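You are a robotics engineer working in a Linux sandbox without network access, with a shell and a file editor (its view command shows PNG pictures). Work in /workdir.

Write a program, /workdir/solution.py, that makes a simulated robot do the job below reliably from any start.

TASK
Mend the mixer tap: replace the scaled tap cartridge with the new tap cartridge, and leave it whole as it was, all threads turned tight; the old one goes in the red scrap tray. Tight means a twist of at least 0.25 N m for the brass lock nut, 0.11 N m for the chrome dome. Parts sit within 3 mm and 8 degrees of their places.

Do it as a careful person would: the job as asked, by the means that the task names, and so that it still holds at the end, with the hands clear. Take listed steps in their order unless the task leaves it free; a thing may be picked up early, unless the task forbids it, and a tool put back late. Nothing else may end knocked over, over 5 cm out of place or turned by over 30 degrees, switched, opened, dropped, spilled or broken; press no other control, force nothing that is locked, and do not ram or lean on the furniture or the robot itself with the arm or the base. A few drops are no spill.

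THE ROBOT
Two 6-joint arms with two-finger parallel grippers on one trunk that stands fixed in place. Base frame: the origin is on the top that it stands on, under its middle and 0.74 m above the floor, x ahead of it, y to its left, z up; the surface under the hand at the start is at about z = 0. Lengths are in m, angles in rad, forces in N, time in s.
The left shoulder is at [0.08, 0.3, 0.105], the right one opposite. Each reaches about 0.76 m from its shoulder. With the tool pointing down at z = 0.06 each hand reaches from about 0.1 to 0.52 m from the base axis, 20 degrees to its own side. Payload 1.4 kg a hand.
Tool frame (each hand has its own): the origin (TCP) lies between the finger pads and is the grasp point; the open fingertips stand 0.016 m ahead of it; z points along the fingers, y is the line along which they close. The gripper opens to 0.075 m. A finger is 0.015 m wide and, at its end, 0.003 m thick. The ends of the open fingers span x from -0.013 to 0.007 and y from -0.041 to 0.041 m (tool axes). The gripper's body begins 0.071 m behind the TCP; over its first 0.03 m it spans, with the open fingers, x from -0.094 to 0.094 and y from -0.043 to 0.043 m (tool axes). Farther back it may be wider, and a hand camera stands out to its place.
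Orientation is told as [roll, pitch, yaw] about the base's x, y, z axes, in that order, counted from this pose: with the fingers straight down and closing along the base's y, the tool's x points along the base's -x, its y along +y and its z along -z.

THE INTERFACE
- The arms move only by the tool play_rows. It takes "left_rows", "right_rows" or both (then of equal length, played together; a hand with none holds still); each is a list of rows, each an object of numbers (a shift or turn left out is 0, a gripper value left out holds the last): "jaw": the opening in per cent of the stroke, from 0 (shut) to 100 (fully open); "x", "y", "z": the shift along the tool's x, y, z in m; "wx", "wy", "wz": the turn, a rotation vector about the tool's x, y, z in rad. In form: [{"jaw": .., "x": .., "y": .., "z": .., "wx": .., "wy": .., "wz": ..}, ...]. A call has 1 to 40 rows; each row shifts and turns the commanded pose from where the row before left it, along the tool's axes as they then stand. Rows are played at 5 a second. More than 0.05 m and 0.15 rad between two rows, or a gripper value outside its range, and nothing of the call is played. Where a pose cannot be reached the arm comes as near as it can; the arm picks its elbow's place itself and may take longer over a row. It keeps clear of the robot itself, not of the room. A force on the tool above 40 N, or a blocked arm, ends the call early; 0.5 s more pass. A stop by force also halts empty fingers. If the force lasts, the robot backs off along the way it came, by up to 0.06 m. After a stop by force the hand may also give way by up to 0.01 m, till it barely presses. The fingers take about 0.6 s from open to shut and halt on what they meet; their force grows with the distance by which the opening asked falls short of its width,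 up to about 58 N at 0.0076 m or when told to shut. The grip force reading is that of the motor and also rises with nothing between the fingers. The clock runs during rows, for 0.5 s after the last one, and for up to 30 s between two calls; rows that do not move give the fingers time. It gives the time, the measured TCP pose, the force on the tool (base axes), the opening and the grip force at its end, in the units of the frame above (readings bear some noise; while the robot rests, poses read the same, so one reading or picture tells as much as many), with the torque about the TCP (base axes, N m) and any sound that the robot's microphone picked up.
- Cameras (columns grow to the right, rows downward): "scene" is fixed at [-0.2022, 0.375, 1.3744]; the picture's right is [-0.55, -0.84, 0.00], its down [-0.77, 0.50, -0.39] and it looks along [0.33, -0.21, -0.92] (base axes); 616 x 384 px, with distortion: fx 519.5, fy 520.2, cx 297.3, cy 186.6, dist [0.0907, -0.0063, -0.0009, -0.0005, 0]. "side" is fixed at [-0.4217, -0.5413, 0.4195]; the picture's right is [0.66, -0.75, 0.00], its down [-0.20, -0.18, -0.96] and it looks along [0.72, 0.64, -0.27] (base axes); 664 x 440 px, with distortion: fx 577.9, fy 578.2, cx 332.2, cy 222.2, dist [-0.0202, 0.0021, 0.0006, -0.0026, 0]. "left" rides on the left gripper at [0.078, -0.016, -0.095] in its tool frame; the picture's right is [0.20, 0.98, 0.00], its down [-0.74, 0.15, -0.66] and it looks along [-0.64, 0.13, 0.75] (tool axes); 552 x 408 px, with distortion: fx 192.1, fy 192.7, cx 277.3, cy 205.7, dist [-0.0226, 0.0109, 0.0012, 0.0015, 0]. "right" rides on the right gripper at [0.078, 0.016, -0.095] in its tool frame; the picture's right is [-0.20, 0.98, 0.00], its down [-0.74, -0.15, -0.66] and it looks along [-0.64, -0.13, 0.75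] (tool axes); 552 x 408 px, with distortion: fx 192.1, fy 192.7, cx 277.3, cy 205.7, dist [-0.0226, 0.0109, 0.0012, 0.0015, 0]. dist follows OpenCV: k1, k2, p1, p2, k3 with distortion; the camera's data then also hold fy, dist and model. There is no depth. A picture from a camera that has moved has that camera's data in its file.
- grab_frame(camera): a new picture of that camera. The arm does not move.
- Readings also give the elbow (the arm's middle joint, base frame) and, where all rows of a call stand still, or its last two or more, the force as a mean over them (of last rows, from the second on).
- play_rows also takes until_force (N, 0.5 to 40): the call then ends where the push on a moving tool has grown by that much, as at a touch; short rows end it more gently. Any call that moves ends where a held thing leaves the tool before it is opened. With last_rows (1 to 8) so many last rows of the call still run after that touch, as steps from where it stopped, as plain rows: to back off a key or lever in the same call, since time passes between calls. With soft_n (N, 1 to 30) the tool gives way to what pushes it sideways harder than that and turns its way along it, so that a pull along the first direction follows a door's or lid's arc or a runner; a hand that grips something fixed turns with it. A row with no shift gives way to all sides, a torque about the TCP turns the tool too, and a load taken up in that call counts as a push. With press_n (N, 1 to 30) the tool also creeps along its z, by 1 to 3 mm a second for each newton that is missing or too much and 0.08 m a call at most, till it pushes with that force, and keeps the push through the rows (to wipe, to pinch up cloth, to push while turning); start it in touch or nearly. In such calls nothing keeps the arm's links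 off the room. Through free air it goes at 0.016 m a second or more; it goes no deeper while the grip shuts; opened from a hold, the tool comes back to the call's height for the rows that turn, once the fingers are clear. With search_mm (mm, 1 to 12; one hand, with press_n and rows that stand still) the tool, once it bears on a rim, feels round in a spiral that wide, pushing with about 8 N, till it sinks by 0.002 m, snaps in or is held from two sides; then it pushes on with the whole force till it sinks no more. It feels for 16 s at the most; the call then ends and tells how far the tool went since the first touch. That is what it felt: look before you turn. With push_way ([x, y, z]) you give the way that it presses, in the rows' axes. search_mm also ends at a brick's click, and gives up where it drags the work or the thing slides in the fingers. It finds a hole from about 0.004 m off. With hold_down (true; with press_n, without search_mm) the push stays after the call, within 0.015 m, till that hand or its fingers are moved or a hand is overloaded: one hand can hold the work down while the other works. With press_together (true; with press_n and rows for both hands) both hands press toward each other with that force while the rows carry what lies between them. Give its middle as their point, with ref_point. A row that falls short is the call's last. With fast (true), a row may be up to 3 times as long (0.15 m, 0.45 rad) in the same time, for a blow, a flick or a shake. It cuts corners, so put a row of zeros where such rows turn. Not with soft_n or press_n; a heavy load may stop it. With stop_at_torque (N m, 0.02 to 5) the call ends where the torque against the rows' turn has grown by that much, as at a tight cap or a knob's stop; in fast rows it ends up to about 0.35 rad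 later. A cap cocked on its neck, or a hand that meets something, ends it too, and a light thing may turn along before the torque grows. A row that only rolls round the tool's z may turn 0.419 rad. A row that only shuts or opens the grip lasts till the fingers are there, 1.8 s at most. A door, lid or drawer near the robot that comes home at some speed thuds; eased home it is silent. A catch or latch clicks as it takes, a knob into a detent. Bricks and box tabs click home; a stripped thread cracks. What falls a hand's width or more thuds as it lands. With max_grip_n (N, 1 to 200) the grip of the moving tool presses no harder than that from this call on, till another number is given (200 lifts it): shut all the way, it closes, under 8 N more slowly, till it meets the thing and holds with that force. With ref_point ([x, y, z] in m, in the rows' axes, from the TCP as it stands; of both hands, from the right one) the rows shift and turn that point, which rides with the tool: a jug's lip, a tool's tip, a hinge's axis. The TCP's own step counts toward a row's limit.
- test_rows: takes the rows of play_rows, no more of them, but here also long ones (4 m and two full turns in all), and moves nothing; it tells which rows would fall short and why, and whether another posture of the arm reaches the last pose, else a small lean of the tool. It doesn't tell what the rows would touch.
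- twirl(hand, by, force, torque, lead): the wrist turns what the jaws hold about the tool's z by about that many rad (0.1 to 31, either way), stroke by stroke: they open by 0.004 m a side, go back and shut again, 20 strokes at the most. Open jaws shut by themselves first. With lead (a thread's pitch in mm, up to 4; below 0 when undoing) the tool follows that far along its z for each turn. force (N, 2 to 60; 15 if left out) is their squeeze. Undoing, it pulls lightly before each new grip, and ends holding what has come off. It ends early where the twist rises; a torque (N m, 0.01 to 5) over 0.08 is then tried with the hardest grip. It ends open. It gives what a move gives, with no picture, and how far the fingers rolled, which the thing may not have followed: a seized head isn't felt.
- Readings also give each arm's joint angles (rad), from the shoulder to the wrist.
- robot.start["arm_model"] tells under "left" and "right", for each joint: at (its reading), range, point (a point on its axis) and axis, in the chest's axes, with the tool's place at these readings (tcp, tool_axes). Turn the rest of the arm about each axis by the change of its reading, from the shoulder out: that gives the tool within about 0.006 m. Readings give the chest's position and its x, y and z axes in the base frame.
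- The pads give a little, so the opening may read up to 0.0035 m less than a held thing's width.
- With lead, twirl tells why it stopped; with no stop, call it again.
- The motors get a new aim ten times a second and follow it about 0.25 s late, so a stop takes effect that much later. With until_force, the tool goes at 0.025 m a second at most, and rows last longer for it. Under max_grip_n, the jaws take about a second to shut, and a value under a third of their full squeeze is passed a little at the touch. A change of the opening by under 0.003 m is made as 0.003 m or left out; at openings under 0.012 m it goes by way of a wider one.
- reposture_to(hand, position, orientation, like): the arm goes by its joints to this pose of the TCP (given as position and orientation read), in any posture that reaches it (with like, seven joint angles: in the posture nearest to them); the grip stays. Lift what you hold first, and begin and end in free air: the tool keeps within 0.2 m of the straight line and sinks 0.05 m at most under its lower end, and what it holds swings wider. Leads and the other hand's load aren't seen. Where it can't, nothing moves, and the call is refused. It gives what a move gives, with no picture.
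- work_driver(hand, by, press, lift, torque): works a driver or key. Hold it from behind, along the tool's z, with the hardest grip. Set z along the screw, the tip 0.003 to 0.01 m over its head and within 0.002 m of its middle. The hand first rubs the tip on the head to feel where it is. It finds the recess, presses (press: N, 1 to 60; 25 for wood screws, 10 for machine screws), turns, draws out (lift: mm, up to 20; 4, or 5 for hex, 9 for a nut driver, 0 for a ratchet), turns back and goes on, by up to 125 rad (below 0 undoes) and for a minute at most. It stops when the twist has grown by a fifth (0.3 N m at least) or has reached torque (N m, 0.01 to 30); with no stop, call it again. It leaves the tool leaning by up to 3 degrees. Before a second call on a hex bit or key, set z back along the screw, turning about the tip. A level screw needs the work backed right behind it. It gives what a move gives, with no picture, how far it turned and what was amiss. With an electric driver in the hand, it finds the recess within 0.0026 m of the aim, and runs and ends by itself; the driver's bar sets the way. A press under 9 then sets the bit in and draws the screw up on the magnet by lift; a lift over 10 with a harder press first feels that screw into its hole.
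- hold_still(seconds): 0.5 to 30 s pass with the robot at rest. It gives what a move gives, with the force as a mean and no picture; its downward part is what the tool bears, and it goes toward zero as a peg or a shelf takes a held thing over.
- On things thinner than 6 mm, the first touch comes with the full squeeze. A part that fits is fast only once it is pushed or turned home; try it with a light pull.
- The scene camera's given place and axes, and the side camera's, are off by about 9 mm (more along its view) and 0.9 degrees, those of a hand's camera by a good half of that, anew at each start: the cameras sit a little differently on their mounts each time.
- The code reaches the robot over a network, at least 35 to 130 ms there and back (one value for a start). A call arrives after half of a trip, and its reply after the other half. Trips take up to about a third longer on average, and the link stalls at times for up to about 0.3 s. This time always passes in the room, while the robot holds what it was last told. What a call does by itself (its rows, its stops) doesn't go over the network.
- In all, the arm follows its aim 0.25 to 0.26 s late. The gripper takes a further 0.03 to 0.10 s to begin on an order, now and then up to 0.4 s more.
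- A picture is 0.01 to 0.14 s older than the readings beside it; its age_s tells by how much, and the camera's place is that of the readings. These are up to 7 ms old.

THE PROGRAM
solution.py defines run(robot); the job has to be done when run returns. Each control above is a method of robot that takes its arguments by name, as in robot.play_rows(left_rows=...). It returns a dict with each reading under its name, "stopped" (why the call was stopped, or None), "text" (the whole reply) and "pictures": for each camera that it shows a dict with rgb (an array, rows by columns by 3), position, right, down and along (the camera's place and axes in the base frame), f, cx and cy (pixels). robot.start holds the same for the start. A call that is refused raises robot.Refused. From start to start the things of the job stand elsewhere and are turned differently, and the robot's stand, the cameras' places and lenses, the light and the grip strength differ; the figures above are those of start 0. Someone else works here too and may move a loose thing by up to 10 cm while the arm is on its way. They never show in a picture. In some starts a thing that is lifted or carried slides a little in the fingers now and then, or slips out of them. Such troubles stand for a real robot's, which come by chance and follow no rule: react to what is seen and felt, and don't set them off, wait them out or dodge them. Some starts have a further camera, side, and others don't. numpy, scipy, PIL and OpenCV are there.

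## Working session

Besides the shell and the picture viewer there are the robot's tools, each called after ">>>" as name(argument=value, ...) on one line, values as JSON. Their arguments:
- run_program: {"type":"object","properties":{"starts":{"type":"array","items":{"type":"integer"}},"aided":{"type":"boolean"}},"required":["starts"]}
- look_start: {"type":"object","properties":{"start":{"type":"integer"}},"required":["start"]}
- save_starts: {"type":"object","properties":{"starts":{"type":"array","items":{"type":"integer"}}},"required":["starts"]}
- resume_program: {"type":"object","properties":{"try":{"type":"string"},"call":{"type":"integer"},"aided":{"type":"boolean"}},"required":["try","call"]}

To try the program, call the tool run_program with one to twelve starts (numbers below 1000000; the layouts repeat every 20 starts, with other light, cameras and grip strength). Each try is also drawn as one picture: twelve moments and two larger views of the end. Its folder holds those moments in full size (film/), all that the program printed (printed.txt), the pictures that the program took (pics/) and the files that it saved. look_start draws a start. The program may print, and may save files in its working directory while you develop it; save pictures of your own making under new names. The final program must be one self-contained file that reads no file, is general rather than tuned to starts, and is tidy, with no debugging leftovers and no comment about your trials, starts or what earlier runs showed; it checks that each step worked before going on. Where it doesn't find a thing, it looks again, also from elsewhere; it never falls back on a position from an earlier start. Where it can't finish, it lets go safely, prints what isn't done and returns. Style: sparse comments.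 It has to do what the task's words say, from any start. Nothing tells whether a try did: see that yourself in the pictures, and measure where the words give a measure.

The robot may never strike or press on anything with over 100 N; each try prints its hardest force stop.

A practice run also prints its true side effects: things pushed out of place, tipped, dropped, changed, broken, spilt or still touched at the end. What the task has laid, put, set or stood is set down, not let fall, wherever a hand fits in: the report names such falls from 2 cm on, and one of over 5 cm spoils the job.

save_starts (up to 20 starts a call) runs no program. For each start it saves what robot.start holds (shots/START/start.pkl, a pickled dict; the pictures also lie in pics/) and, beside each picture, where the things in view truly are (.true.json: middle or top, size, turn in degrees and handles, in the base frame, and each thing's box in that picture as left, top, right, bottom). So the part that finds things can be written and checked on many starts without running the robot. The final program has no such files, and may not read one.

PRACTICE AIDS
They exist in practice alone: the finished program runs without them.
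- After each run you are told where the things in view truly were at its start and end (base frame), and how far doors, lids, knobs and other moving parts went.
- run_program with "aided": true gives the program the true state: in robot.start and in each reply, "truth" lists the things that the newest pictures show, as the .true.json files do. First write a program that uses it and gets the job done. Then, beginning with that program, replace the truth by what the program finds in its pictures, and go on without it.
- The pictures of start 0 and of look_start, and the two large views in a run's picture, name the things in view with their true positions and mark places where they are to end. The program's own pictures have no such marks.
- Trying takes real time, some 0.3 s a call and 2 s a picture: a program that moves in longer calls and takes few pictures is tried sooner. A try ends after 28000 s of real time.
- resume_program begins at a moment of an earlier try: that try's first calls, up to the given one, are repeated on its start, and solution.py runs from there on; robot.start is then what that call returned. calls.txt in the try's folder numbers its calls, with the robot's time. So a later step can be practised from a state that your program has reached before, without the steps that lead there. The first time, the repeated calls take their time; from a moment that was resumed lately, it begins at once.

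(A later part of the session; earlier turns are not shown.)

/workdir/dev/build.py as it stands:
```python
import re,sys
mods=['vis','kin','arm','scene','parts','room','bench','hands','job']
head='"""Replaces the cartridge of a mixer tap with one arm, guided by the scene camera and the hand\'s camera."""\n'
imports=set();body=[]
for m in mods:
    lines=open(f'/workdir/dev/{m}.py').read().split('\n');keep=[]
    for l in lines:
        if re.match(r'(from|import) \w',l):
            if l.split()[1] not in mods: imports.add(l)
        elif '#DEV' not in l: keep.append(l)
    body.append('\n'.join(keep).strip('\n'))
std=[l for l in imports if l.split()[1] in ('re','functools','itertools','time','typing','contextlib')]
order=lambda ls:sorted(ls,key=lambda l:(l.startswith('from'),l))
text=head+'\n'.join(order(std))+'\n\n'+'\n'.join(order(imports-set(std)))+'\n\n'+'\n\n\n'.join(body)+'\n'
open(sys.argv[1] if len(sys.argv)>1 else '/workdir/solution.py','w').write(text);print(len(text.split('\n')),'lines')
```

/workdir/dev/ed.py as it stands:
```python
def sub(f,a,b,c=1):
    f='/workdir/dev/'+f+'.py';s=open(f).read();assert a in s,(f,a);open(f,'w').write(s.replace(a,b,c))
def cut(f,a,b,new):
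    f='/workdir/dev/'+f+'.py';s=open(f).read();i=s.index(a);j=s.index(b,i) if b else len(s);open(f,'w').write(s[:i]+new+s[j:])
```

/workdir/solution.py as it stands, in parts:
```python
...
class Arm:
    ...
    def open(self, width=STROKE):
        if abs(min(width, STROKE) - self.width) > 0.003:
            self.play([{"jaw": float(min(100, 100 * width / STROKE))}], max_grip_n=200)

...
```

```bash
cd /workdir; sed -n 1420,1900p solution.py
```

```text
        part.pose = tool @ part.hold if place is None else place
        self.arm.open(self.arm.width + (0.008 if abs(tool[2, 1]) > 0.5 else 0.02))
        return part

    def withdraw(self, part):
        back = self.arm.tool() @ pose(p=-Z * (0.045 if abs(self.arm.tool()[2, 1]) > 0.5 else 0.025))
        self.move(back, raised(back, max(0, self.top([part]) + 0.028 - back[2, 3])))

    def comes_off(self):
        """Tries the held part with a pull."""
        before, aim = self.foot(), self.arm.aim
        self.move(self.lowered(aim, before + 0.014), step=0.007, touching=True)
        self.held.fast = self.foot() < before + 0.008
        if self.held.fast:
            self.move(aim, touching=True)
        return not self.held.fast

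    def lift_off(self):
        place = self.arm.tool() @ self.held.hold
        self.move(self.lowered(pose(p=-place[:3, 3]) @ self.arm.tool(), max(self.top() + 0.01, self.foot())), step=0.008)

    def spots(self):
        """Free places on the table: near the tap, but with room all round, first."""
        P = put(inv(self.to_scene), FLOOR[::4, ::4].reshape(-1, 3))
        room, inland = (cv2.distanceTransform(np.uint8(mask), cv2.DIST_L2, 5)[::4, ::4].ravel() * CELL
                        for mask in (self.survey.table, self.survey.top))

        def nearer(distance, p):
            return np.maximum(0, distance - np.linalg.norm((P - p)[:, :2], axis=1))
        crowded = sum(nearer(0.11, thing.pose[:3, 3]) for thing in self.parts + [self.tray] if thing.pose is not None and thing not in self.at_tap())
        for solid in self.leaflet.placed():
            crowded += np.maximum(0, 0.09 - Solid(solid).gap(P + Z * 0.001))
        crowded += nearer(0.1, X * 0.1)
        if self.tray.pose is not None:
            crowded += nearer(0.07, self.tray.pose[:3, 3] / 2)
        out = np.abs(np.linalg.norm((P - self.arm.foot())[:, :2], axis=1) - 0.28)
        cost = (np.linalg.norm(P, axis=1) + 3 * crowded + 2 * nearer(0.19, self.arm.base()[:3, 3])
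                + 2 * np.maximum(0, [0.12 - inland, 0.05 - room, out - 0.08]).sum(0))
        usable = np.flatnonzero((room > 0.035) & (inland > 0.06) & (out < 0.16) & (put(self.to_scene, P)[:, 0] > HINDMOST + 0.05))
        return P[usable[np.argsort(cost[usable])]]

    def leans(self):
        """Turns of the hand, best first, from which the held part comes to stand, or else to lie; each with the turn
        that would set it down flat."""
        part = self.held
        axis, tilt = unit(np.cross(Z, part.hold[:3, 2])), np.pi - tilt_of(part.hold)
        topples = np.arctan2(part.shape.radius, 1.25 * part.shape.middle[2])
        for rest, spare in ((0, topples - 0.22), (np.pi / 2, 0.28), (np.pi, 0.28)):
            for short in np.arange(0, min(spare, abs(tilt - rest) + 0.01), 0.09):
                if (lean := abs(tilt - rest) - short) < (0.97 if abs(axis[0]) > 0.7 else 0.85):
                    yield turn(axis * np.sign(tilt - rest) * lean), turn(axis * (tilt - rest))

    def parkings(self, wanted, shunned):
        """Hand poses that set the held part down where it can be taken up again, each with the part's pose after."""
        part, spots = self.held, [p for p in self.spots() if all(np.hypot(*(p - q)[:2]) > 0.05 for q in shunned)]
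        how = dict(close=[self.table], width=part.grasp.opening)

        def serves(T):
            angles, grasps = zip(*part.grasps(T))
            useful = sum(wanted, []) if tilt_of(T) < 0.5 else [g for a, g in zip(angles, grasps) if a < angles[0] + 0.25][::-1]
            return not useful or any(self.plan.column(part.reach(g, T), 0, 0.04, **how) > 0.004 for g in useful)
        for some in (spots[:24:2], spots[24:240:6]):
            for lean, flat in self.leans():
                for p in some:
                    options = []
                    for yaw in ALL_ROUND[::2]:
                        held, after = (part.shape.laid(turn(Z * yaw) @ DOWN @ R @ part.hold[:3, :3], p) for R in (lean, flat))
                        T = held @ inv(part.hold)
                        if self.on_table(put(after, part.shape.skin)).all() and self.plan.clearance(raised(T, 0.01), load=self.load(), **how) > 0.011:
                            options.append((T, after))
                    yield from islice((pair for pair in self.plan.roomy(options, lambda pair: pair[0], high=0.04, load=self.load(), **how) if serves(pair[1])), 1)

    def set_down(self, T, floor):
        """Lowers the held part from above T onto the floor and lets go; True if it was upright enough to stand."""
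        self.check_hold()
        z = self.sink(T, floor - 0.02)
        self.move(self.lowered(T, z - 0.001), touching=True)
        place = self.arm.tool() @ self.held.hold
        stands = tilt_of(place) < 0.25
        self.withdraw(self.let_go(level(*place[:2, 3], heading(place), floor) if stands else place))
        return stands

    def park(self, wanted=(), shunned=()):
        part = self.held
        for T, after in islice(self.parkings(wanted, shunned), 8):
            if self.travel(T, 0.018, play=0.005):
                if not self.set_down(T, 0):
                    self.lose(part, part.middle())
                return
        raise Stuck(f"there is no free place for the {part.name}")

    def approach(self, part, wanted, failed):
        """Brings the open fingers above the part, in the most useful grasp that has room; gives that, or None."""
        grasps = [grasp for _, grasp in part.grasps(part.pose)]
        if not wanted:
            grasps.sort(key=lambda grasp: abs(grasp.lean))
        size = len(grasps) // 17
        groups = [*[*wanted, *part.fitting] * int(tilt_of(part.pose) < 0.5), *(grasps[i:i + size] for i in range(0, len(grasps), size))]
        around = self.at_tap() if part in self.at_tap() else [part]
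        close = around + [self.table] + [self.board] * int(self.floor_at(part.middle()) > 0.005)

        def hover(grasp):
            return max(0.03, self.top(around) + 0.03 - part.reach(grasp)[2, 3])

        def blind(grasp):
            return sum(not self.plan.in_sight(raised(part.reach(grasp), z), part.middle(), close) for z in (0, hover(grasp)))
        for group, least, touched in [(group, 0.003, close) for group in groups] + [(part.tight_grasps(), -0.003, [self.table])]:
            group = [g for g in group if all(np.linalg.norm((part.reach(g) - T) * [1, 1, 1, 20]) > 0.3 for T in failed)]
            for grasp in sorted(self.plan.roomy(group, part.reach, least, high=0.04, close=touched)[:8 if least > 0 else 3], key=blind)[:3]:
                self.arm.open(grasp.opening)
                if self.travel(part.reach(grasp), hover(grasp), play=0.005 * (least > 0)):
                    return grasp, hover(grasp)

    def pick(self, part, grasp, hover):
        """Goes down on the part by sight, takes it and lifts it; False if that fails."""
        on_tap = part in self.at_tap()
        for rise, within in ((hover, 0.003), (0, 0.001)):
            for n in range(4):
                if (n or rise) and not self.sight(part, self.look(), 0.008, 0.02 if grasp.flat else 0.08):
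                    self.withdraw(part)
                    return False
                goal = raised(part.reach(grasp), rise)
                if apart(self.arm.tool(), goal) < within:
                    break
                self.settle(goal, 0.9 * within)
        if apart(self.arm.tool(), goal) > 0.003 or not self.take(part, grasp, 45):
            self.withdraw(part)
            return False
        if not on_tap:
            self.move(raised(self.arm.tool(), 0.02))
        elif self.comes_off():
            self.lift_off()
        else:
            self.withdraw(self.let_go(level(0, 0, z=np.clip(self.foot(), part.seat, part.rest))))
            raise Setback(f"the {part.name} is fast on the tap")
        return True

    def make_room(self, part):
        """Moves the nearest other loose part out of the way."""
        others = ranked((-np.linalg.norm(other.middle() - part.middle()), other) for other in self.parts
                        if other.pose is not None and other not in [part, *self.at_tap()] and self.floor_at(other.middle()) != TRAY_FLOOR)
        return any(nearness > -0.13 and self.fetch(other, aside=False) and not self.park() for nearness, other in others)

    def fetch(self, part, wanted=(), aside=True):
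        """Takes the part up, if wanted upright and in one of those grasps; sets it down and regrips as that needs."""
        failed, taken_at = [], []
        for _ in range(12):
            self.locate(part)
            keyed = part is not self.new or wanted and tilt_of(part.pose) < 0.3 and part not in self.at_tap() and self.find_rib(part)
            way = self.approach(part, wanted, failed)
            if way is None and not aside:
                return False
            if way is None and self.make_room(part):
                continue
            if way is None or not self.pick(part, *way):
                failed += [part.reach(way[0])] if way else []
                part.missed_at.append(part.pose)
                self.lose(part, part.middle())
                if way is None:
                    raise Setback(f"the hand has no room at the {part.name}")
            elif self.check_hold() and keyed and any(way[0] in group for group in wanted) or not wanted:
                return True
            else:
                taken_at.append(self.arm.tool()[:3, 3])
                self.park(wanted, taken_at[1:][-3:])
        raise Stuck(f"the {part.name} can't be picked up")


LEAD = 0.0015 / (2 * np.pi)
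PECKS = [(0, 0, 0), (0, 0, 0), (1, 0, 0), (-1, 0, 0), (0, 0, 1), (0, 0, -1), (0, 1, 0), (0, -1, 0), (2, 0, 0), (-2, 0, 0)]


class Job(Handling):
    def centre(self, goal, within):
        """Comes to rest at the goal, going by the board in the hand's pictures."""
        for _ in range(4):
            self.look()
            if apart(self.arm.tool(), goal) < within:
                break
            self.settle(goal, 0.8 * within)

    def fitting_grasps(self, part):
        """Those of the part's groups of grasps with which the hand has room to work it on the tap."""
        how = dict(low=-0.03, high=0.025, close=self.at_tap() + [self.board])
        for play, least in ((0.1, 0.008), (0.05, 0.003), (0, 0.001)):
            groups = part.fitting
            for yaw in sorted({-play, play, 0}, key=abs, reverse=True):
                groups = [self.plan.roomy(group, lambda grasp: grasp.at(level(0, 0, yaw, part.seat)), least, **how) for group in groups]
            if any(groups):
                return groups
        raise Stuck(f"the hand has no room at the {part.name}")

    def sweep(self, part):
        """The widest range of yaw through which the hand can turn the part."""
        grasp, foot = part.fitting[0][0], self.arm.foot()
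        yaws = np.arctan2(-foot[1], -foot[0]) + grid(2.4, 0.06)
        free = [self.plan.column(grasp.at(level(0, 0, yaw, part.seat)), -0.006, 0.02, close=self.at_tap()) > 0.004 for yaw in yaws]
        runs = blobs(np.array([free]))
        if not runs or runs[0].sum() < 10:
            raise Stuck(f"the hand has no room to turn the {part.name}")
        return yaws[runs[0][0]][[1, -2]]

    def grip_on_tap(self, part, grasp, force):
        for _ in range(3):
            self.centre(part.reach(grasp), 0.001)
            if self.take(part, grasp, force):
                return
        self.withdraw(part)
        part.fast = False
        self.lose(part, part.middle())
        raise Setback(f"the fingers don't get the {part.name}")

    def come_down(self, part, grasps, force):
        """Takes hold of a part that sits on the tap, in the first of the grasps that there is a way to."""
        for grasp in grasps:
            self.arm.open(grasp.opening)
            if self.travel(part.reach(grasp), self.top() + 0.028 - part.reach(grasp)[2, 3]):
                self.centre(self.arm.aim, 0.0025)
                self.move(part.reach(grasp), step=0.01)
                return self.grip_on_tap(part, grasp, force)
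        raise Stuck(f"the arm finds no way to the {part.name}")

    def on_axis(self, yaw, z, x=0.0, y=0.0):
        """The hand's pose, at that yaw, that holds the part upright at height z over the tap."""
        return level(x, y, yaw - yaw_of(inv(self.held.hold)), z) @ inv(self.held.hold)

    def wind(self, start, end, z):
        self.move(*(self.on_axis(yaw, z) for yaw in np.linspace(start, end, 2 + int(abs(end - start) / 0.131))[1:]), touching=True)

    def regrip(self, start, end, z, force):
        """Lets go, turns the hand back from start to end and takes the part anew."""
        part = self.let_go(level(0, 0, z=z))
        grasps = part.fitting[0][0].turned(*np.degrees(np.linspace(start, end, 2 + int(abs(end - start) / 0.131))))
        self.move(*map(part.reach, grasps[1:]))
        self.grip_on_tap(part, grasps[-1], force)

    def unscrew(self, part):
        low, high = self.sweep(part)
        self.come_down(part, part.fitting[0][0].turned(*np.degrees(np.linspace(low, high, 6)[:-1])), 58)
        part.thread = 0.0
        while part.thread < 45:
            stroke = high - part.grasp.yaw
            z = min(part.seat + (part.thread + stroke) * LEAD, part.rest)
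            self.wind(part.grasp.yaw, high, z + 0.002)
            if part.thread > np.pi and self.comes_off():
                return self.lift_off()
            part.thread += stroke
            self.regrip(high, low, z, 45)
        raise Stuck(f"the {part.name} doesn't come off")

    def pull_out(self, part):
        self.come_down(part, sum(self.fitting_grasps(part), []), 45)
        goal = self.arm.aim
        for _ in range(3):
            for pull in np.arange(0.012, 0.055, 0.007):
                self.move(raised(goal, pull), step=0.006, touching=True)
                if self.foot() > part.rest + 0.006:
                    part.fast = False
                    return self.lift_off()
            self.move(goal, touching=True)
            self.grip_on_tap(self.let_go(level(0, 0, z=part.seat)), part.grasp, 58)
        raise Stuck(f"the {part.name} doesn't come off")

    def scrap(self):
        """Sets the held part down in the tray."""
        part, near = self.held, np.zeros(3)
        for _ in range(5):
            if self.tray.pose is None:
                trays = (self.sight_tray(view) for view, _ in self.lookouts(near))
                self.tray.pose = next((T for T in trays if T is not None), None)
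                if self.tray.pose is None:
                    raise Stuck("the tray is nowhere to be seen")
            near, goal = self.tray.pose[:3, 3], self.over_tray()
            self.tray.pose = self.sight_tray(self.look())
            if self.tray.pose is not None and np.linalg.norm(self.tray.pose[:3, 3] - near) < 0.015:
                break
        else:
            raise Stuck(f"the {part.name} can't be brought over the tray")
        self.set_down(pose(p=self.tray.pose[:3, 3] - near) @ goal, TRAY_FLOOR)
        if not (self.tray_filled() or any(self.tray_filled() for _ in self.walk_round(near + Z * 0.03, [part], 2))):
            self.lose(part, near)
            raise Setback(f"the {part.name} isn't in the tray")

    def tray_filled(self):
        view = self.look()
        hue = hues(view.smooth[shade(view, [put(self.tray.pose, TRAY * [0.8, 0.8, 1])], view.pose, 0) > view.hidden])
        return np.sum((hue[:, 0] > 0.2) & (hue[:, 1] > -0.04)) > 200

    def over_tray(self):
        part, middle = self.held, self.tray.pose[:3, 3] + Z * TRAY_FLOOR
        nearer = middle + 0.018 * unit((self.arm.foot() - middle) * [1, 1, 0])
        for p, lean in [(middle, 0)] + [(nearer if lean >= 0 else middle, lean) for lean in sorted(np.arange(-2, 9) / 10, key=abs)]:
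            leaning = turn(self.arm.lean_axis(self.tray.pose) * lean)
            goals = [part.shape.laid(leaning @ turn(Z * yaw) @ DOWN @ part.hold[:3, :3], p) @ inv(part.hold) for yaw in ALL_ROUND]
            for goal in self.plan.roomy(goals, high=0.04, close=[self.table], load=self.load(), width=part.grasp.opening)[:2]:
                if self.travel(goal, 0.04):
                    return goal
        raise Stuck("the tray is out of reach")

    def take_off(self, part):
        if part.fast:
            (self.unscrew if part in (self.dome, self.nut) else self.pull_out)(part)
        elif part in self.at_tap() or part is self.old and self.floor_at(part.middle()) != TRAY_FLOOR:
            self.fetch(part)
        if self.held is self.old:
            self.scrap()
        elif self.held:
            self.park()

    def offer(self, yaws):
        """Carries the held part over the tap, at one of the hand's yaws, and feels for the place where it sinks in."""
        part = self.held
        yaw = next((yaw for yaw in yaws if self.travel(self.on_axis(yaw, self.top()), 0.014)), None)
        if yaw is None:
            raise Setback(f"the arm finds no way to the tap with the {part.name}")
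        for n, peck in enumerate(PECKS):
            if n % 3 < 2 and not self.check_hold():
                break
            x, y, _ = self.arm.tool()[:3, :2] @ peck[:2] * 0.0014
            above = self.on_axis(yaw + 0.06 * peck[2] * bool(part.shape.bars), part.entry + 0.004, x, y)
            if not n:
                self.settle(self.lowered(above, self.foot()), 0.0015)
            self.move(above, step=0.006)
            self.centre(above, 0.0006)
            if self.sink(above, part.rest - 0.008) < part.rest + min(0.006, (part.entry - part.rest) / 2):
                return above
            self.move(above, step=0.006, touching=True)
        self.lift_off()
        raise Setback(f"the {part.name} doesn't go on")

    def seated(self, part):
        """Whether the hand's camera shows the part down in its seat."""
        view, rises = self.look(), np.arange(-0.002, 0.03, 0.001)
        score = agreement(part.shape, view, grain(view, 0.5), level(0, 0, z=part.seat), rises[:, None] * Z)
        part.pose = level(0, 0, z=part.seat + max(0, rises[score.argmax()] - 0.002))
        return score.max() > 0.3 and rises[score.argmax()] < 0.0045

    def leave(self, part):
        """Lets go of a part that has been fitted, and checks it by sight."""
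        self.withdraw(self.let_go(level(0, 0, z=part.seat)))
        part.fast = self.seated(part) or any(self.seated(part) for _ in self.walk_round(Z * 0.1, self.at_tap(), 2))
        if not part.fast:
            self.lose(part, part.middle())
            raise Setback(f"the {part.name} isn't in its seat")

    def press_in(self, part):
        self.arm.snapped = False
        if part.fast:
            self.come_down(part, sum(self.fitting_grasps(part), []), 58)
            goal = self.arm.aim
        else:
            self.fetch(part, self.fitting_grasps(part))
            goal = self.offer([yaw_of(inv(part.hold))])
        push, force = 0.01, 0.0
        for _ in range(4):
            before, push = self.foot(), min(push + 0.008, push * 32 / max(force, 1))
            self.move(self.lowered(goal, before - push), step=0.006, touching=True)
            force = self.arm.force[2]
            self.move(self.lowered(goal, self.foot()), step=0.01, touching=True)
            if self.arm.snapped or force > 29 or part is self.new and before - 0.0007 < self.foot() < part.seat + 0.004:
                break
        self.leave(part)

    def screw_on(self, part, force, twist_wanted):
        """Turns the part on with a grip that slips before the thread would suffer, then tightens it in small steps."""
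        if part.fast:
            low, high = self.sweep(part)
            self.come_down(part, part.fitting[0][0].turned(*np.degrees(np.linspace(high, low, 6)[:-1])), force)
        else:
            self.fetch(part, part.fitting)
            low, high = self.sweep(part)
            self.offer(np.linspace(high, low, 6)[:-1])
            self.arm.grip(force)
            part.turned = 0.0
        yaw, running, rise, creep = high + wrap(yaw_of(self.arm.aim) - high + 2) - 2, [0.06], 0.0, 0
        while rise < twist_wanted:
            z = max(part.rest - part.turned * LEAD, part.seat)
            if part.turned > 50:
                raise Stuck(f"the {part.name} doesn't get tight")
            if yaw < low + 0.02:
                if not part.fast and part.turned > 5 and self.comes_off():
                    self.lift_off()
                    raise Setback(f"the {part.name} hasn't caught its thread")
                self.regrip(yaw, high, z, 58 if rise > 0.25 else force)
                yaw = high
            creep = 3 if rise > 0.1 else max(0, creep - 1)
            step = min(0.04 if creep else 0.26 if part.turned > part.thread - 0.5 else 0.52, yaw - low)
            self.wind(yaw, yaw - step, z - 0.003)
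            yaw, part.turned, before = yaw - step, part.turned + step, rise
            rise = self.arm.moment[2] - np.median(running)
            if rise < 0.1:
                running.append(self.arm.moment[2])
            if before <= 0.25 < rise < twist_wanted:
                self.arm.grip(58)
        self.wind(yaw, yaw + 0.08 * twist_wanted, part.seat)
        self.leave(part)
        if part.turned < 0.6 * part.thread:
            self.unscrew(part)
            raise Setback(f"the {part.name} binds before its thread ends")

    def clear(self):
        """Brings the open hand to rest in free air, away from the work."""
        work = [thing.pose[:3, 3] for thing in self.parts + [self.tap] if thing.pose is not None]
        poses = [upright(self.arm.foot() * [1, 1, 0] + turn(Z * yaw) @ [r, 0, 0.14], yaw) for yaw in ALL_ROUND for r in (0.18, 0.24, 0.3, 0.36)]
        poses = [T for T in poses if self.plan.clearance(T) > 0.025]
        self.arm.open()
        for _, T in ranked((min(0.17, *np.linalg.norm((work - T[:3, 3])[:, :2], axis=1)) - 0.1 * apart(T, self.arm.tool()), T) for T in poses)[:6]:
            if self.travel(T):
                return
        raise Stuck("the hand finds no way clear of the work")

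    def recover(self):
        """Frees the hand and finds what has gone astray."""
        if self.held:
            self.park()
        for part in self.parts:
            if part.lost_near is not None:
                self.hunt(part)

    def attempt(self, step):
        for _ in range(8):
            self.plan.barred = []
            try:
                if step != Job.find_tap:
                    self.recover()
                return step(self)
            except Setback as setback:
                trouble = setback
        raise Stuck(trouble)

    def give_up(self):
        """Leaves what the hand holds where it can't fall, and draws the hand away."""
        for _ in range(2):
            with suppress(Stuck, Setback, self.robot.Refused):
                if self.held and self.held.fast:
                    self.withdraw(self.let_go())
                elif self.held:
                    with suppress(Stuck):
                        self.park()
                    if self.held:
                        self.set_down(self.arm.tool(), 0)
                return self.clear()


STEPS = [("find the tap", Job.find_tap),
         ("pull the lever off", lambda job: job.take_off(job.lever)),
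         ("unscrew the dome", lambda job: job.take_off(job.dome)),
         ("unscrew the lock nut", lambda job: job.take_off(job.nut)),
         ("put the scaled cartridge in the tray", lambda job: job.take_off(job.old)),
         ("put the new cartridge in", lambda job: job.press_in(job.new)),
         ("tighten the lock nut", lambda job: job.screw_on(job.nut, 32, 0.48)),
         ("tighten the dome", lambda job: job.screw_on(job.dome, 22, 0.25)),
         ("press the lever on", lambda job: job.press_in(job.lever)),
         ("move the hand clear", Job.clear)]


def run(robot):
    job, done = None, 0
    try:
        job = Job(robot)
        for _, step in STEPS:
            job.attempt(step)
            done += 1
    except (Stuck, robot.Refused) as trouble:
        print(f"Stopped because {trouble}. Not done: {'; '.join(name for name, _ in STEPS[done:])}.")
        if job:
            job.give_up()
```

```bash
cd /workdir/dev; PYTHONPATH=. python - <<'E'
from ed import *
sub('job','except (Stuck, robot.Refused) as trouble:','except Exception as trouble:')
E
cd ..; python dev/build.py; python - <<'E'
import ast,collections
src=open('/workdir/solution.py').read()
t=ast.parse(src)
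defs=[n.name for n in ast.walk(t) if isinstance(n,(ast.FunctionDef,ast.ClassDef))]
names=collections.Counter([n.id for n in ast.walk(t) if isinstance(n,ast.Name)]+[n.attr for n in ast.walk(t) if isinstance(n,ast.Attribute)])
print('unused',[d for d in defs if names[d]==0 and not d.startswith('__')])
tops=[x.id for n in t.body if isinstance(n,ast.Assign) for tg in n.targets for x in ast.walk(tg) if isinstance(x,ast.Name)]
print('unused consts',[d for d in tops if names[d]<2])
print(max(len(l) for l in src.split('\n')), sum(len(l)>130 for l in src.split('\n')))
E
grep -n "#" solution.py | head; grep -n "print\|open(\"" solution.py
```

```text
1887 lines
unused ['run']
unused consts []
162 27
1884:        print(f"Stopped because {trouble}. Not done: {'; '.join(name for name, _ in STEPS[done:])}.")
```

>>> run_program(starts=[1012,1013,1014,1015,1016,1017,1018,1019,1000,1001,1002,1003])

```text
start 1012: the program ran to its end; ended at 628 s after 413 calls; force stops 0; side effects: none; picture: runs/049_start1012/film.png
truly, at the start (base frame, m): new tap cartridge middle [0.212, -0.051, 0.032], turned -1.0 degrees; chrome dome middle [0.069, -0.108, 0.085], turned 51.0 degrees; tap lever middle [0.091, -0.126, 0.117], turned 51.0 degrees; red scrap tray top [0.34, 0.107, 0.004], turned -130.0 degrees; red scrap tray middle [0.34, 0.107, 0.014], turned 50.0 degrees
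truly, at the end (base frame, m): new tap cartridge middle [0.07, -0.109, 0.088], turned 51.0 degrees; chrome dome middle [0.069, -0.108, 0.085], turned 56.0 degrees; tap lever middle [0.091, -0.126, 0.117], turned 51.0 degrees; scaled tap cartridge middle [0.332, 0.093, 0.036], turned 171.0 degrees; red scrap tray top [0.34, 0.107, 0.004], turned -130.0 degrees; red scrap tray middle [0.34, 0.107, 0.014], turned 50.0 degrees

start 1013: the program ran to its end; ended at 643 s after 455 calls; force stops 0; side effects: none; picture: runs/049_start1013/film.png
truly, at the start (base frame, m): new tap cartridge middle [0.244, -0.045, 0.032], turned -125.0 degrees; chrome dome middle [0.139, -0.146, 0.085], turned 93.0 degrees; tap lever middle [0.168, -0.145, 0.117], turned 93.0 degrees; red scrap tray top [0.219, 0.137, 0.004], turned -69.0 degrees; red scrap tray middle [0.219, 0.137, 0.014], turned 111.0 degrees
truly, at the end (base frame, m): new tap cartridge middle [0.141, -0.146, 0.088], turned 93.0 degrees; chrome dome middle [0.139, -0.146, 0.085], turned -115.0 degrees; tap lever middle [0.168, -0.144, 0.117], turned 94.0 degrees; scaled tap cartridge middle [0.22, 0.135, 0.036], turned 49.0 degrees; red scrap tray top [0.219, 0.137, 0.004], turned -69.0 degrees; red scrap tray middle [0.219, 0.137, 0.014], turned 111.0 degrees; leaflet middle [-0.15, -0.4, 0.133], turned 100.0 degrees

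start 1014: the program ran to its end; ended at 846 s after 644 calls; force stops 0; side effects: none; picture: runs/049_start1014/film.png
truly, at the start (base frame, m): new tap cartridge middle [0.023, -0.168, 0.032], turned -54.0 degrees; chrome dome middle [0.127, -0.148, 0.085], turned 94.0 degrees; tap lever middle [0.156, -0.146, 0.117], turned 94.0 degrees; red scrap tray top [0.161, 0.089, 0.004], turned -114.0 degrees; red scrap tray middle [0.161, 0.089, 0.014], turned 66.0 degrees
truly, at the end (base frame, m): new tap cartridge middle [0.129, -0.148, 0.088], turned 95.0 degrees; chrome dome middle [0.127, -0.148, 0.085], turned 106.0 degrees; tap lever middle [0.156, -0.147, 0.117], turned 94.0 degrees; scaled tap cartridge middle [0.158, 0.092, 0.036], turned 154.0 degrees; red scrap tray top [0.161, 0.089, 0.004], turned -114.0 degrees; red scrap tray middle [0.161, 0.089, 0.014], turned 66.0 degrees; leaflet middle [-0.17, -0.348, 0.133], turned 81.0 degrees

start 1015: the program ran to its end; ended at 679 s after 473 calls; force stops 0; side effects: none; picture: runs/049_start1015/film.png
truly, at the start (base frame, m): new tap cartridge middle [0.354, 0.017, 0.032], turned -137.0 degrees; chrome dome middle [0.233, -0.12, 0.085], turned 83.0 degrees; tap lever middle [0.261, -0.124, 0.117], turned 83.0 degrees; red scrap tray top [0.245, 0.196, 0.004], turned -61.0 degrees; red scrap tray middle [0.245, 0.196, 0.014], turned 119.0 degrees
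truly, at the end (base frame, m): new tap cartridge middle [0.234, -0.12, 0.088], turned 83.0 degrees; chrome dome middle [0.233, -0.12, 0.085], turned 149.0 degrees; tap lever middle [0.261, -0.124, 0.117], turned 83.0 degrees; scaled tap cartridge middle [0.241, 0.181, 0.036], turned 53.0 degrees; red scrap tray top [0.245, 0.196, 0.004], turned -61.0 degrees; red scrap tray middle [0.245, 0.196, 0.014], turned 119.0 degrees

start 1016: the program ran to its end; ended at 999 s after 753 calls; force stops 0; side effects: none; picture: runs/049_start1016/film.png
truly, at the start (base frame, m): new tap cartridge middle [0.074, 0.144, 0.032], turned -130.0 degrees; chrome dome middle [0.033, -0.111, 0.085], turned 59.0 degrees; tap lever middle [0.058, -0.126, 0.117], turned 59.0 degrees; red scrap tray top [0.243, 0.03, 0.004], turned -91.0 degrees; red scrap tray middle [0.243, 0.03, 0.014], turned 89.0 degrees
truly, at the end (base frame, m): new tap cartridge middle [0.034, -0.112, 0.088], turned 58.0 degrees; chrome dome middle [0.033, -0.111, 0.085], turned 135.0 degrees; tap lever middle [0.057, -0.127, 0.117], turned 57.0 degrees; scaled tap cartridge middle [0.246, 0.028, 0.036], turned 29.0 degrees; red scrap tray top [0.243, 0.03, 0.004], turned -91.0 degrees; red scrap tray middle [0.243, 0.03, 0.014], turned 89.0 degrees

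start 1017: the program ran to its end; ended at 741 s after 474 calls; force stops 0; side effects: none; picture: runs/049_start1017/film.png
truly, at the start (base frame, m): new tap cartridge middle [0.083, -0.049, 0.032], turned 176.0 degrees; chrome dome middle [0.142, 0.091, 0.085], turned -91.0 degrees; tap lever middle [0.114, 0.092, 0.117], turned -91.0 degrees; red scrap tray top [0.232, -0.16, 0.004], turned 50.0 degrees; leaflet middle [0.48, 0.177, 0.133], turned -77.0 degrees; red scrap tray middle [0.232, -0.16, 0.014], turned -130.0 degrees
truly, at the end (base frame, m): new tap cartridge middle [0.14, 0.091, 0.088], turned -91.0 degrees; chrome dome middle [0.142, 0.091, 0.085], turned 13.0 degrees; tap lever middle [0.114, 0.091, 0.117], turned -89.0 degrees; scaled tap cartridge middle [0.23, -0.149, 0.036], turned -46.0 degrees; red scrap tray top [0.232, -0.16, 0.004], turned 50.0 degrees; red scrap tray middle [0.232, -0.16, 0.014], turned -130.0 degrees

start 1018: the program ran to its end; ended at 649 s after 464 calls; force stops 0; side effects: none; picture: runs/049_start1018/film.png
truly, at the start (base frame, m): new tap cartridge middle [0.128, -0.111, 0.032], turned -107.0 degrees; chrome dome middle [0.181, 0.104, 0.085], turned -102.0 degrees; tap lever middle [0.153, 0.11, 0.117], turned -102.0 degrees; red scrap tray top [0.249, -0.192, 0.004], turned 62.0 degrees; leaflet middle [0.48, 0.172, 0.133], turned -111.0 degrees; red scrap tray middle [0.249, -0.192, 0.014], turned -118.0 degrees
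truly, at the end (base frame, m): new tap cartridge middle [0.179, 0.104, 0.088], turned -102.0 degrees; chrome dome middle [0.181, 0.104, 0.085], turned -2.0 degrees; tap lever middle [0.153, 0.11, 0.117], turned -101.0 degrees; scaled tap cartridge middle [0.247, -0.18, 0.036], turned 33.0 degrees; red scrap tray top [0.249, -0.192, 0.004], turned 62.0 degrees; red scrap tray middle [0.249, -0.192, 0.014], turned -118.0 degrees; leaflet middle [0.48, 0.172, 0.133], turned -111.0 degrees

start 1019: the program ran to its end; ended at 632 s after 462 calls; force stops 0; side effects: none; picture: runs/049_start1019/film.png
truly, at the start (base frame, m): new tap cartridge middle [0.074, -0.065, 0.032], turned 46.0 degrees; chrome dome middle [0.194, -0.196, 0.085], turned 102.0 degrees; tap lever middle [0.222, -0.19, 0.117], turned 102.0 degrees; red scrap tray top [0.21, 0.073, 0.004], turned -170.0 degrees; red scrap tray middle [0.21, 0.073, 0.014], turned 10.0 degrees
truly, at the end (base frame, m): new tap cartridge middle [0.196, -0.196, 0.088], turned 102.0 degrees; chrome dome middle [0.194, -0.196, 0.085], turned 117.0 degrees; tap lever middle [0.222, -0.19, 0.117], turned 102.0 degrees; scaled tap cartridge middle [0.21, 0.075, 0.036], turned 132.0 degrees; red scrap tray top [0.21, 0.073, 0.004], turned -170.0 degrees; red scrap tray middle [0.21, 0.073, 0.014], turned 10.0 degrees

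start 1000: the program ran to its end; ended at 668 s after 473 calls; force stops 0; side effects: none; picture: runs/049_start1000/film.png
truly, at the start (base frame, m): new tap cartridge middle [0.077, -0.149, 0.032], turned -18.0 degrees; chrome dome middle [0.186, 0.114, 0.085], turned -101.0 degrees; tap lever middle [0.158, 0.119, 0.117], turned -101.0 degrees; red scrap tray top [0.218, -0.092, 0.004], turned 112.0 degrees; leaflet middle [0.456, 0.233, 0.133], turned -112.0 degrees; red scrap tray middle [0.218, -0.092, 0.014], turned -68.0 degrees
truly, at the end (base frame, m): new tap cartridge middle [0.185, 0.115, 0.088], turned -101.0 degrees; chrome dome middle [0.186, 0.114, 0.085], turned -115.0 degrees; tap lever middle [0.158, 0.119, 0.117], turned -100.0 degrees; scaled tap cartridge middle [0.217, -0.091, 0.036], turned -71.0 degrees; red scrap tray top [0.218, -0.092, 0.004], turned 112.0 degrees; leaflet middle [0.456, 0.233, 0.133], turned -112.0 degrees; red scrap tray middle [0.218, -0.092, 0.014], turned -68.0 degrees

start 1001: the program ran to its end; ended at 674 s after 514 calls; force stops 0; side effects: none; picture: runs/049_start1001/film.png
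truly, at the start (base frame, m): new tap cartridge middle [0.047, 0.111, 0.032], turned 89.0 degrees; chrome dome middle [0.099, -0.075, 0.085], turned 75.0 degrees; tap lever middle [0.126, -0.082, 0.117], turned 75.0 degrees; red scrap tray top [0.277, 0.217, 0.004], turned -124.0 degrees; red scrap tray middle [0.277, 0.217, 0.014], turned 56.0 degrees
truly, at the end (base frame, m): new tap cartridge middle [0.1, -0.075, 0.088], turned 75.0 degrees; chrome dome middle [0.099, -0.075, 0.085], turned -170.0 degrees; tap lever middle [0.127, -0.081, 0.117], turned 78.0 degrees; scaled tap cartridge middle [0.271, 0.197, 0.036], turned -30.0 degrees; red scrap tray top [0.277, 0.217, 0.004], turned -124.0 degrees; red scrap tray middle [0.277, 0.217, 0.014], turned 56.0 degrees

start 1002: the program ran to its end; ended at 610 s after 402 calls; force stops 0; side effects: none; picture: runs/049_start1002/film.png
truly, at the start (base frame, m): new tap cartridge middle [0.11, 0.105, 0.032], turned 4.0 degrees; chrome dome middle [0.12, -0.147, 0.085], turned 75.0 degrees; tap lever middle [0.147, -0.155, 0.117], turned 75.0 degrees; red scrap tray top [0.209, 0.061, 0.004], turned -108.0 degrees; red scrap tray middle [0.209, 0.061, 0.014], turned 72.0 degrees
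truly, at the end (base frame, m): new tap cartridge middle [0.121, -0.148, 0.088], turned 76.0 degrees; chrome dome middle [0.12, -0.147, 0.085], turned -172.0 degrees; tap lever middle [0.147, -0.154, 0.117], turned 77.0 degrees; scaled tap cartridge middle [0.212, 0.063, 0.036], turned 106.0 degrees; red scrap tray top [0.209, 0.061, 0.004], turned -108.0 degrees; red scrap tray middle [0.209, 0.061, 0.014], turned 72.0 degrees; leaflet middle [-0.173, -0.36, 0.133], turned 82.0 degrees

start 1003: the program ran to its end; ended at 2675 s after 1326 calls; force stops 0; side effects: none; picture: runs/049_start1003/film.png
truly, at the start (base frame, m): new tap cartridge middle [0.074, 0.13, 0.032], turned 8.0 degrees; chrome dome middle [0.138, -0.005, 0.085], turned 59.0 degrees; tap lever middle [0.162, -0.02, 0.117], turned 59.0 degrees; red scrap tray top [0.287, 0.112, 0.004], turned -135.0 degrees; red scrap tray middle [0.287, 0.112, 0.014], turned 45.0 degrees
truly, at the end (base frame, m): new tap cartridge middle [0.139, -0.006, 0.088], turned 59.0 degrees; chrome dome middle [0.138, -0.005, 0.085], turned 64.0 degrees; tap lever middle [0.163, -0.019, 0.117], turned 60.0 degrees; scaled tap cartridge middle [0.288, 0.109, 0.036], turned 45.0 degrees; red scrap tray top [0.287, 0.112, 0.004], turned -135.0 degrees; red scrap tray middle [0.287, 0.112, 0.014], turned 45.0 degrees
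```

```bash
cd /workdir; cp solution.py dev/v043/solution_ran049.py; for d in runs/049_*; do echo $d $(wc -c < $d/printed.txt) $(ls $d/pics | grep -c png) $(grep -c reposture $d/calls.txt); done; head -5 runs/049_start1003/calls.txt; python - <<'E'
import re
L=open('/workdir/runs/049_start1003/calls.txt').read().split('\n')
prev=0
for l in L:
    m=re.findall(r'[\d.]+',l)
    if len(m)>=2:
        try:t=float(m[-1])
        except: continue
        if t-prev>9: print(l, round(t-prev))
        prev=t
E
```

```text
runs/049_start1000 0 97 0
runs/049_start1001 0 104 0
runs/049_start1002 0 79 0
runs/049_start1003 0 332 5
runs/049_start1012 0 77 0
runs/049_start1013 0 86 0
runs/049_start1014 0 135 1
runs/049_start1015 0 90 0
runs/049_start1016 0 163 3
runs/049_start1017 0 91 0
runs/049_start1018 0 93 0
runs/049_start1019 0 91 0
1 1.7 s test_rows
2 8.2 s play_rows
3 8.3 s grab_frame
4 8.7 s test_rows
5 12.3 s play_rows
648 1062.6 s test_rows 16
691 1123.0 s test_rows 13
712 1175.8 s test_rows 14
725 1222.3 s test_rows 14
740 1274.3 s test_rows 18
770 1344.3 s test_rows 14
796 1394.5 s test_rows 17
830 1444.4 s test_rows 14
860 1516.8 s test_rows 16
878 1569.4 s test_rows 12
890 1606.6 s test_rows 13
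920 1675.8 s test_rows 16
942 1726.2 s test_rows 20
981 1817.9 s test_rows 16
984 1842.2 s test_rows 21
996 1875.4 s test_rows 15
1008 1918.0 s test_rows 19
1045 1980.9 s test_rows 18
1082 2051.8 s test_rows 19
1100 2090.6 s test_rows 15
1103 2109.1 s test_rows 17
1106 2124.2 s test_rows 11
1124 2179.0 s test_rows 22
1130 2211.7 s test_rows 16
1145 2273.7 s test_rows 16
1172 2362.0 s test_rows 12
1188 2406.5 s test_rows 11
1191 2427.5 s test_rows 17
1221 2506.4 s test_rows 11
1271 2609.8 s test_rows 23
```

View /workdir/runs/049_start1003/film.png

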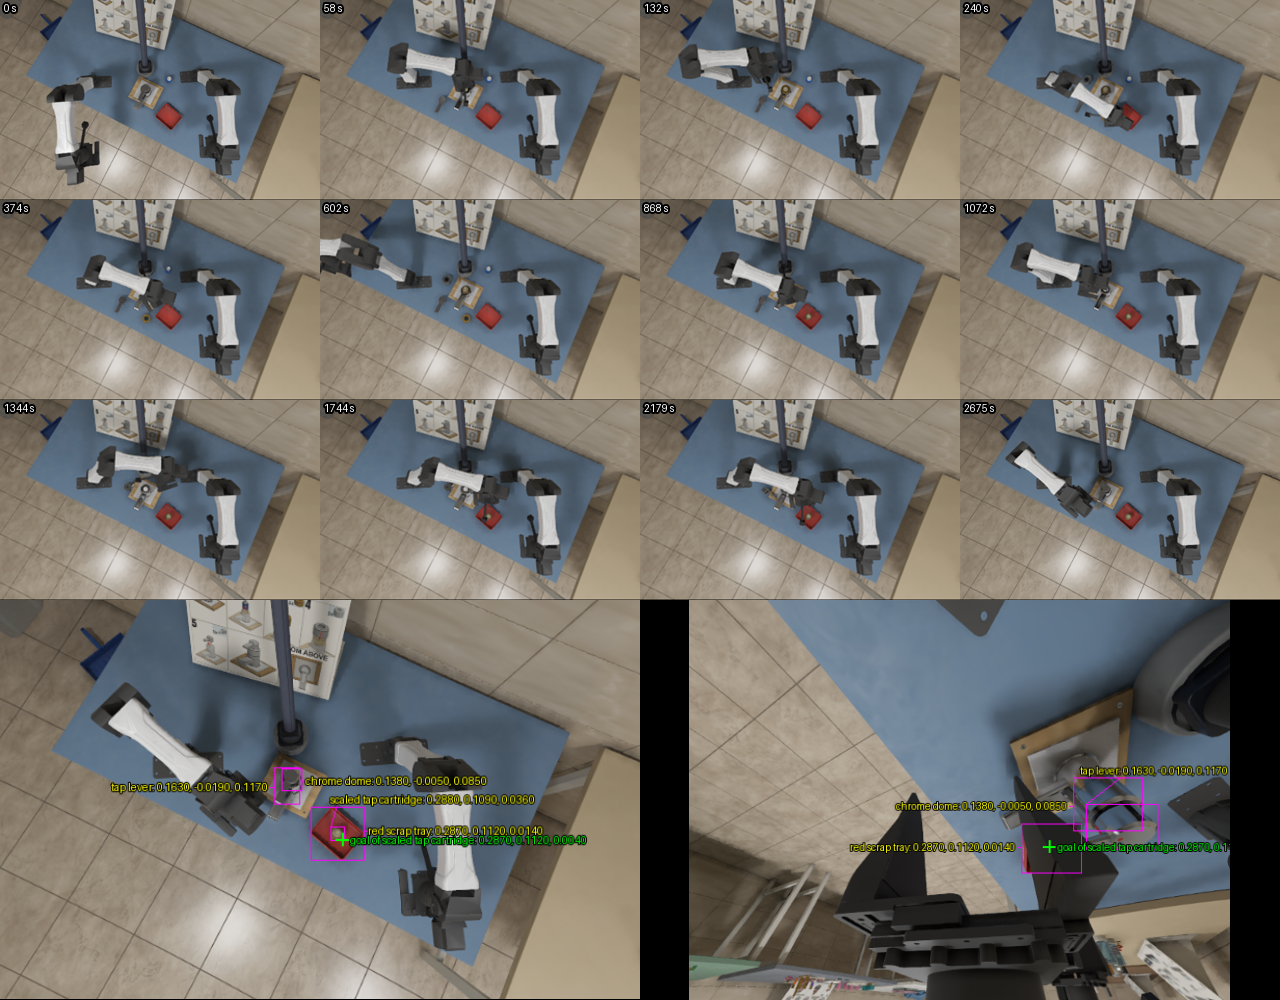

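```bash
cd /workdir; cat dev/f; grep -n reposture runs/049_start1003/calls.txt; ls runs/049_start1003/pics | head -5; python - <<'E'
L=[l.split() for l in open('/workdir/runs/049_start1003/calls.txt')]
n=0
out=[]
for l in L:
    if l[-1]=='grab_frame':
        n+=1; out.append(f"{n}:{l[0]}@{float(l[1]):.0f}")
print(' '.join(out[120:175])); print(' '.join(out[-30:]))
E
```

```text
#!/bin/bash
/workdir/dev/lg $1 . ${4:-175} | awk -v a=$2 -v b=$3 '$1>=a && $1<=b' | grep -v '== \|withdraw\|/open' | sed 's/ Mz [-0-9.]*//; s/settle\/settle t[0-9.]*/s/; s/ t[0-9.]* p/ p/; s/ g [0-9.]*$//' | awk '{if ($2=="s") {last=$0} else {if (last) print last; last=""; print}}'; echo
643:643 1043.9 s reposture_to
778:778 1357.7 s reposture_to
811:811 1414.2 s reposture_to
814:814 1416.1 s reposture_to
826:826 1427.8 s reposture_to
000_left.json
000_left.png
000_right.json
000_right.png
000_scene.json
121:566@949 122:572@953 123:577@956 124:591@981 125:604@1005 126:610@1009 127:613@1011 128:624@1022 129:627@1026 130:631@1034 131:635@1036 132:637@1037 133:640@1040 134:647@1047 135:650@1065 136:653@1070 137:656@1075 138:659@1078 139:664@1090 140:666@1091 141:668@1092 142:674@1096 143:680@1100 144:690@1110 145:693@1124 146:696@1129 147:699@1134 148:702@1141 149:705@1145 150:708@1154 151:711@1162 152:714@1179 153:717@1184 154:721@1200 155:724@1208 156:727@1226 157:730@1239 158:733@1244 159:736@1249 160:739@1257 161:742@1276 162:745@1281 163:748@1288 164:751@1292 165:754@1301 166:757@1306 167:760@1312 168:763@1320 169:766@1325 170:769@1330 171:772@1348 172:775@1354 173:781@1364 174:785@1371 175:787@1372
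299:1211@2471 300:1214@2480 301:1217@2486 302:1220@2495 303:1223@2511 304:1226@2516 305:1229@2521 306:1232@2525 307:1235@2533 308:1238@2538 309:1242@2549 310:1244@2550 311:1247@2552 312:1250@2553 313:1253@2555 314:1257@2559 315:1261@2575 316:1270@2587 317:1273@2612 318:1276@2616 319:1279@2623 320:1283@2633 321:1286@2635 322:1289@2638 323:1292@2645 324:1294@2646 325:1300@2650 326:1302@2651 327:1308@2655 328:1323@2670
```

```bash
cd /workdir; ls runs/049_start1003/pics | grep png | sed -n '130,140p'; cat > dev/mont.py <<'E'
import sys,glob,cv2,numpy as np
d=sys.argv[1]; ids=[int(a) for a in sys.argv[2:]]
fs=sorted(f for f in glob.glob(f'/workdir/runs/{d}/pics/*.png') if not f.split('/')[-1].startswith('000'))
ims=[]
for i in ids:
    im=cv2.resize(cv2.imread(fs[i-1]),(414,306)); cv2.putText(im,str(i),(5,20),0,0.7,(0,255,255),2); ims.append(im)
while len(ims)%3: ims.append(ims[0]*0)
cv2.imwrite('/tmp/m.png',np.vstack([np.hstack(ims[i:i+3]) for i in range(0,len(ims),3)]))
E
python dev/mont.py 049_start1003 133 134 135 136 137 138 139 142 143 315 317 319
```

```text
134_right.png
1352_right.png
1355_right.png
1358_right.png
1361_right.png
1363_right.png
1369_right.png
1371_right.png
1377_right.png
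1392_right.png
142_right.png
```

View /tmp/m.png

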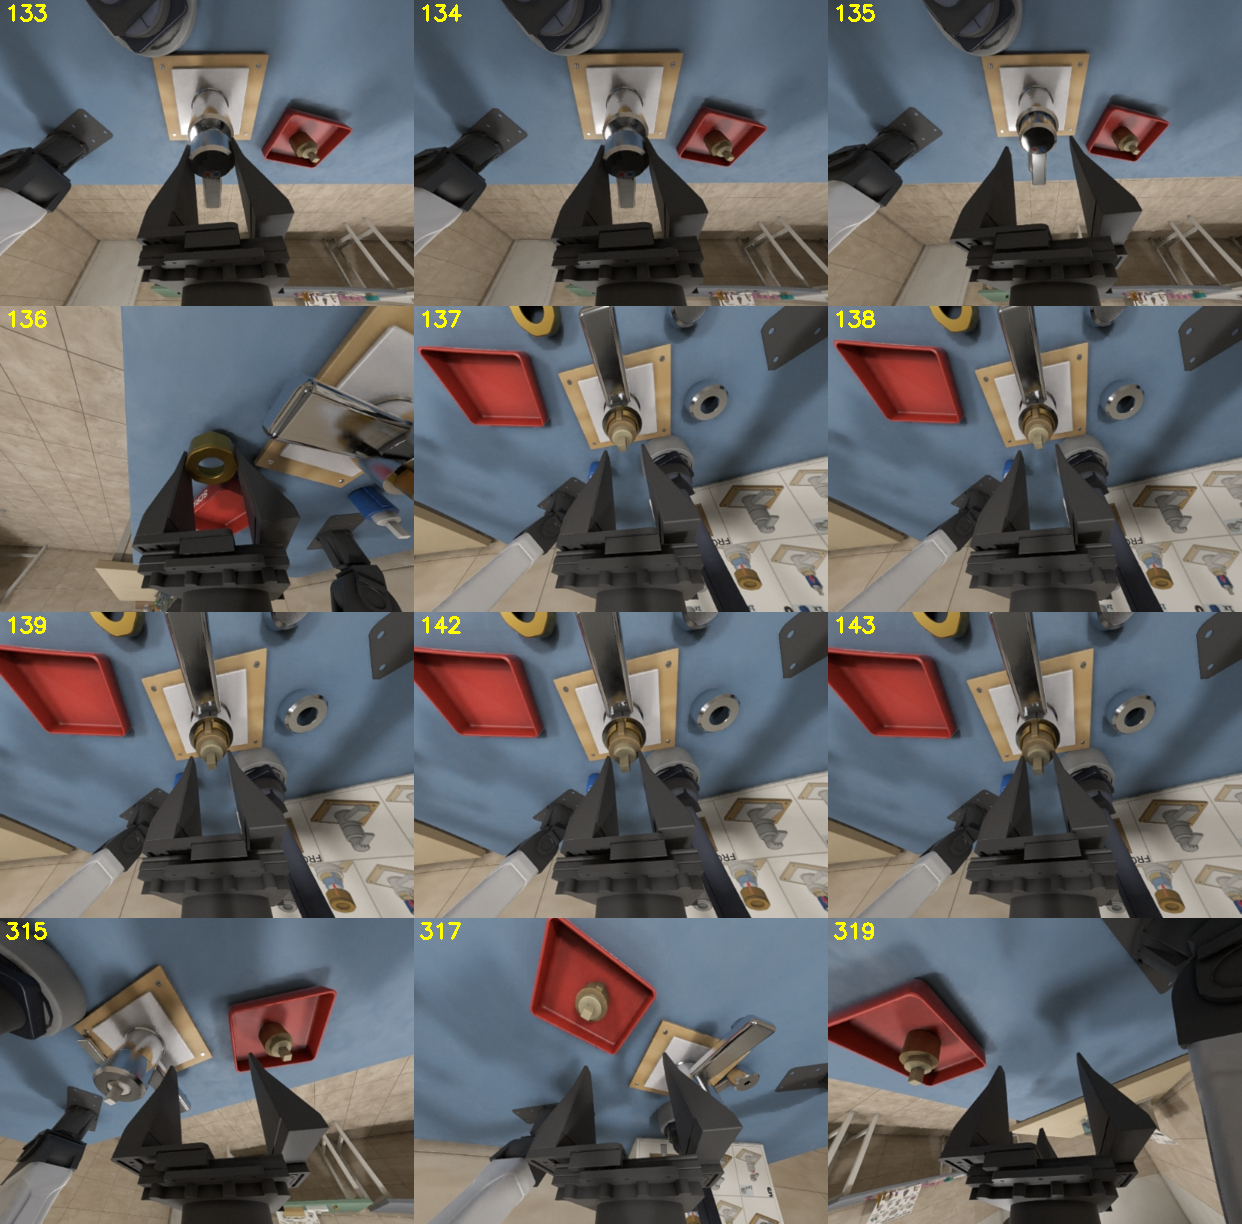

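```bash
cd /workdir; sed -i "s|^fs=.*|fs=sorted((f for f in glob.glob(f'/workdir/runs/{d}/pics/*.png') if not f.split('/')[-1].startswith('000')),key=lambda f:int(f.split('/')[-1].split('_')[0]))|" dev/mont.py; python dev/mont.py 049_start1003 133 134 135 136 137 138 139 142 143 320 322 324
```

```text
(no output)
```

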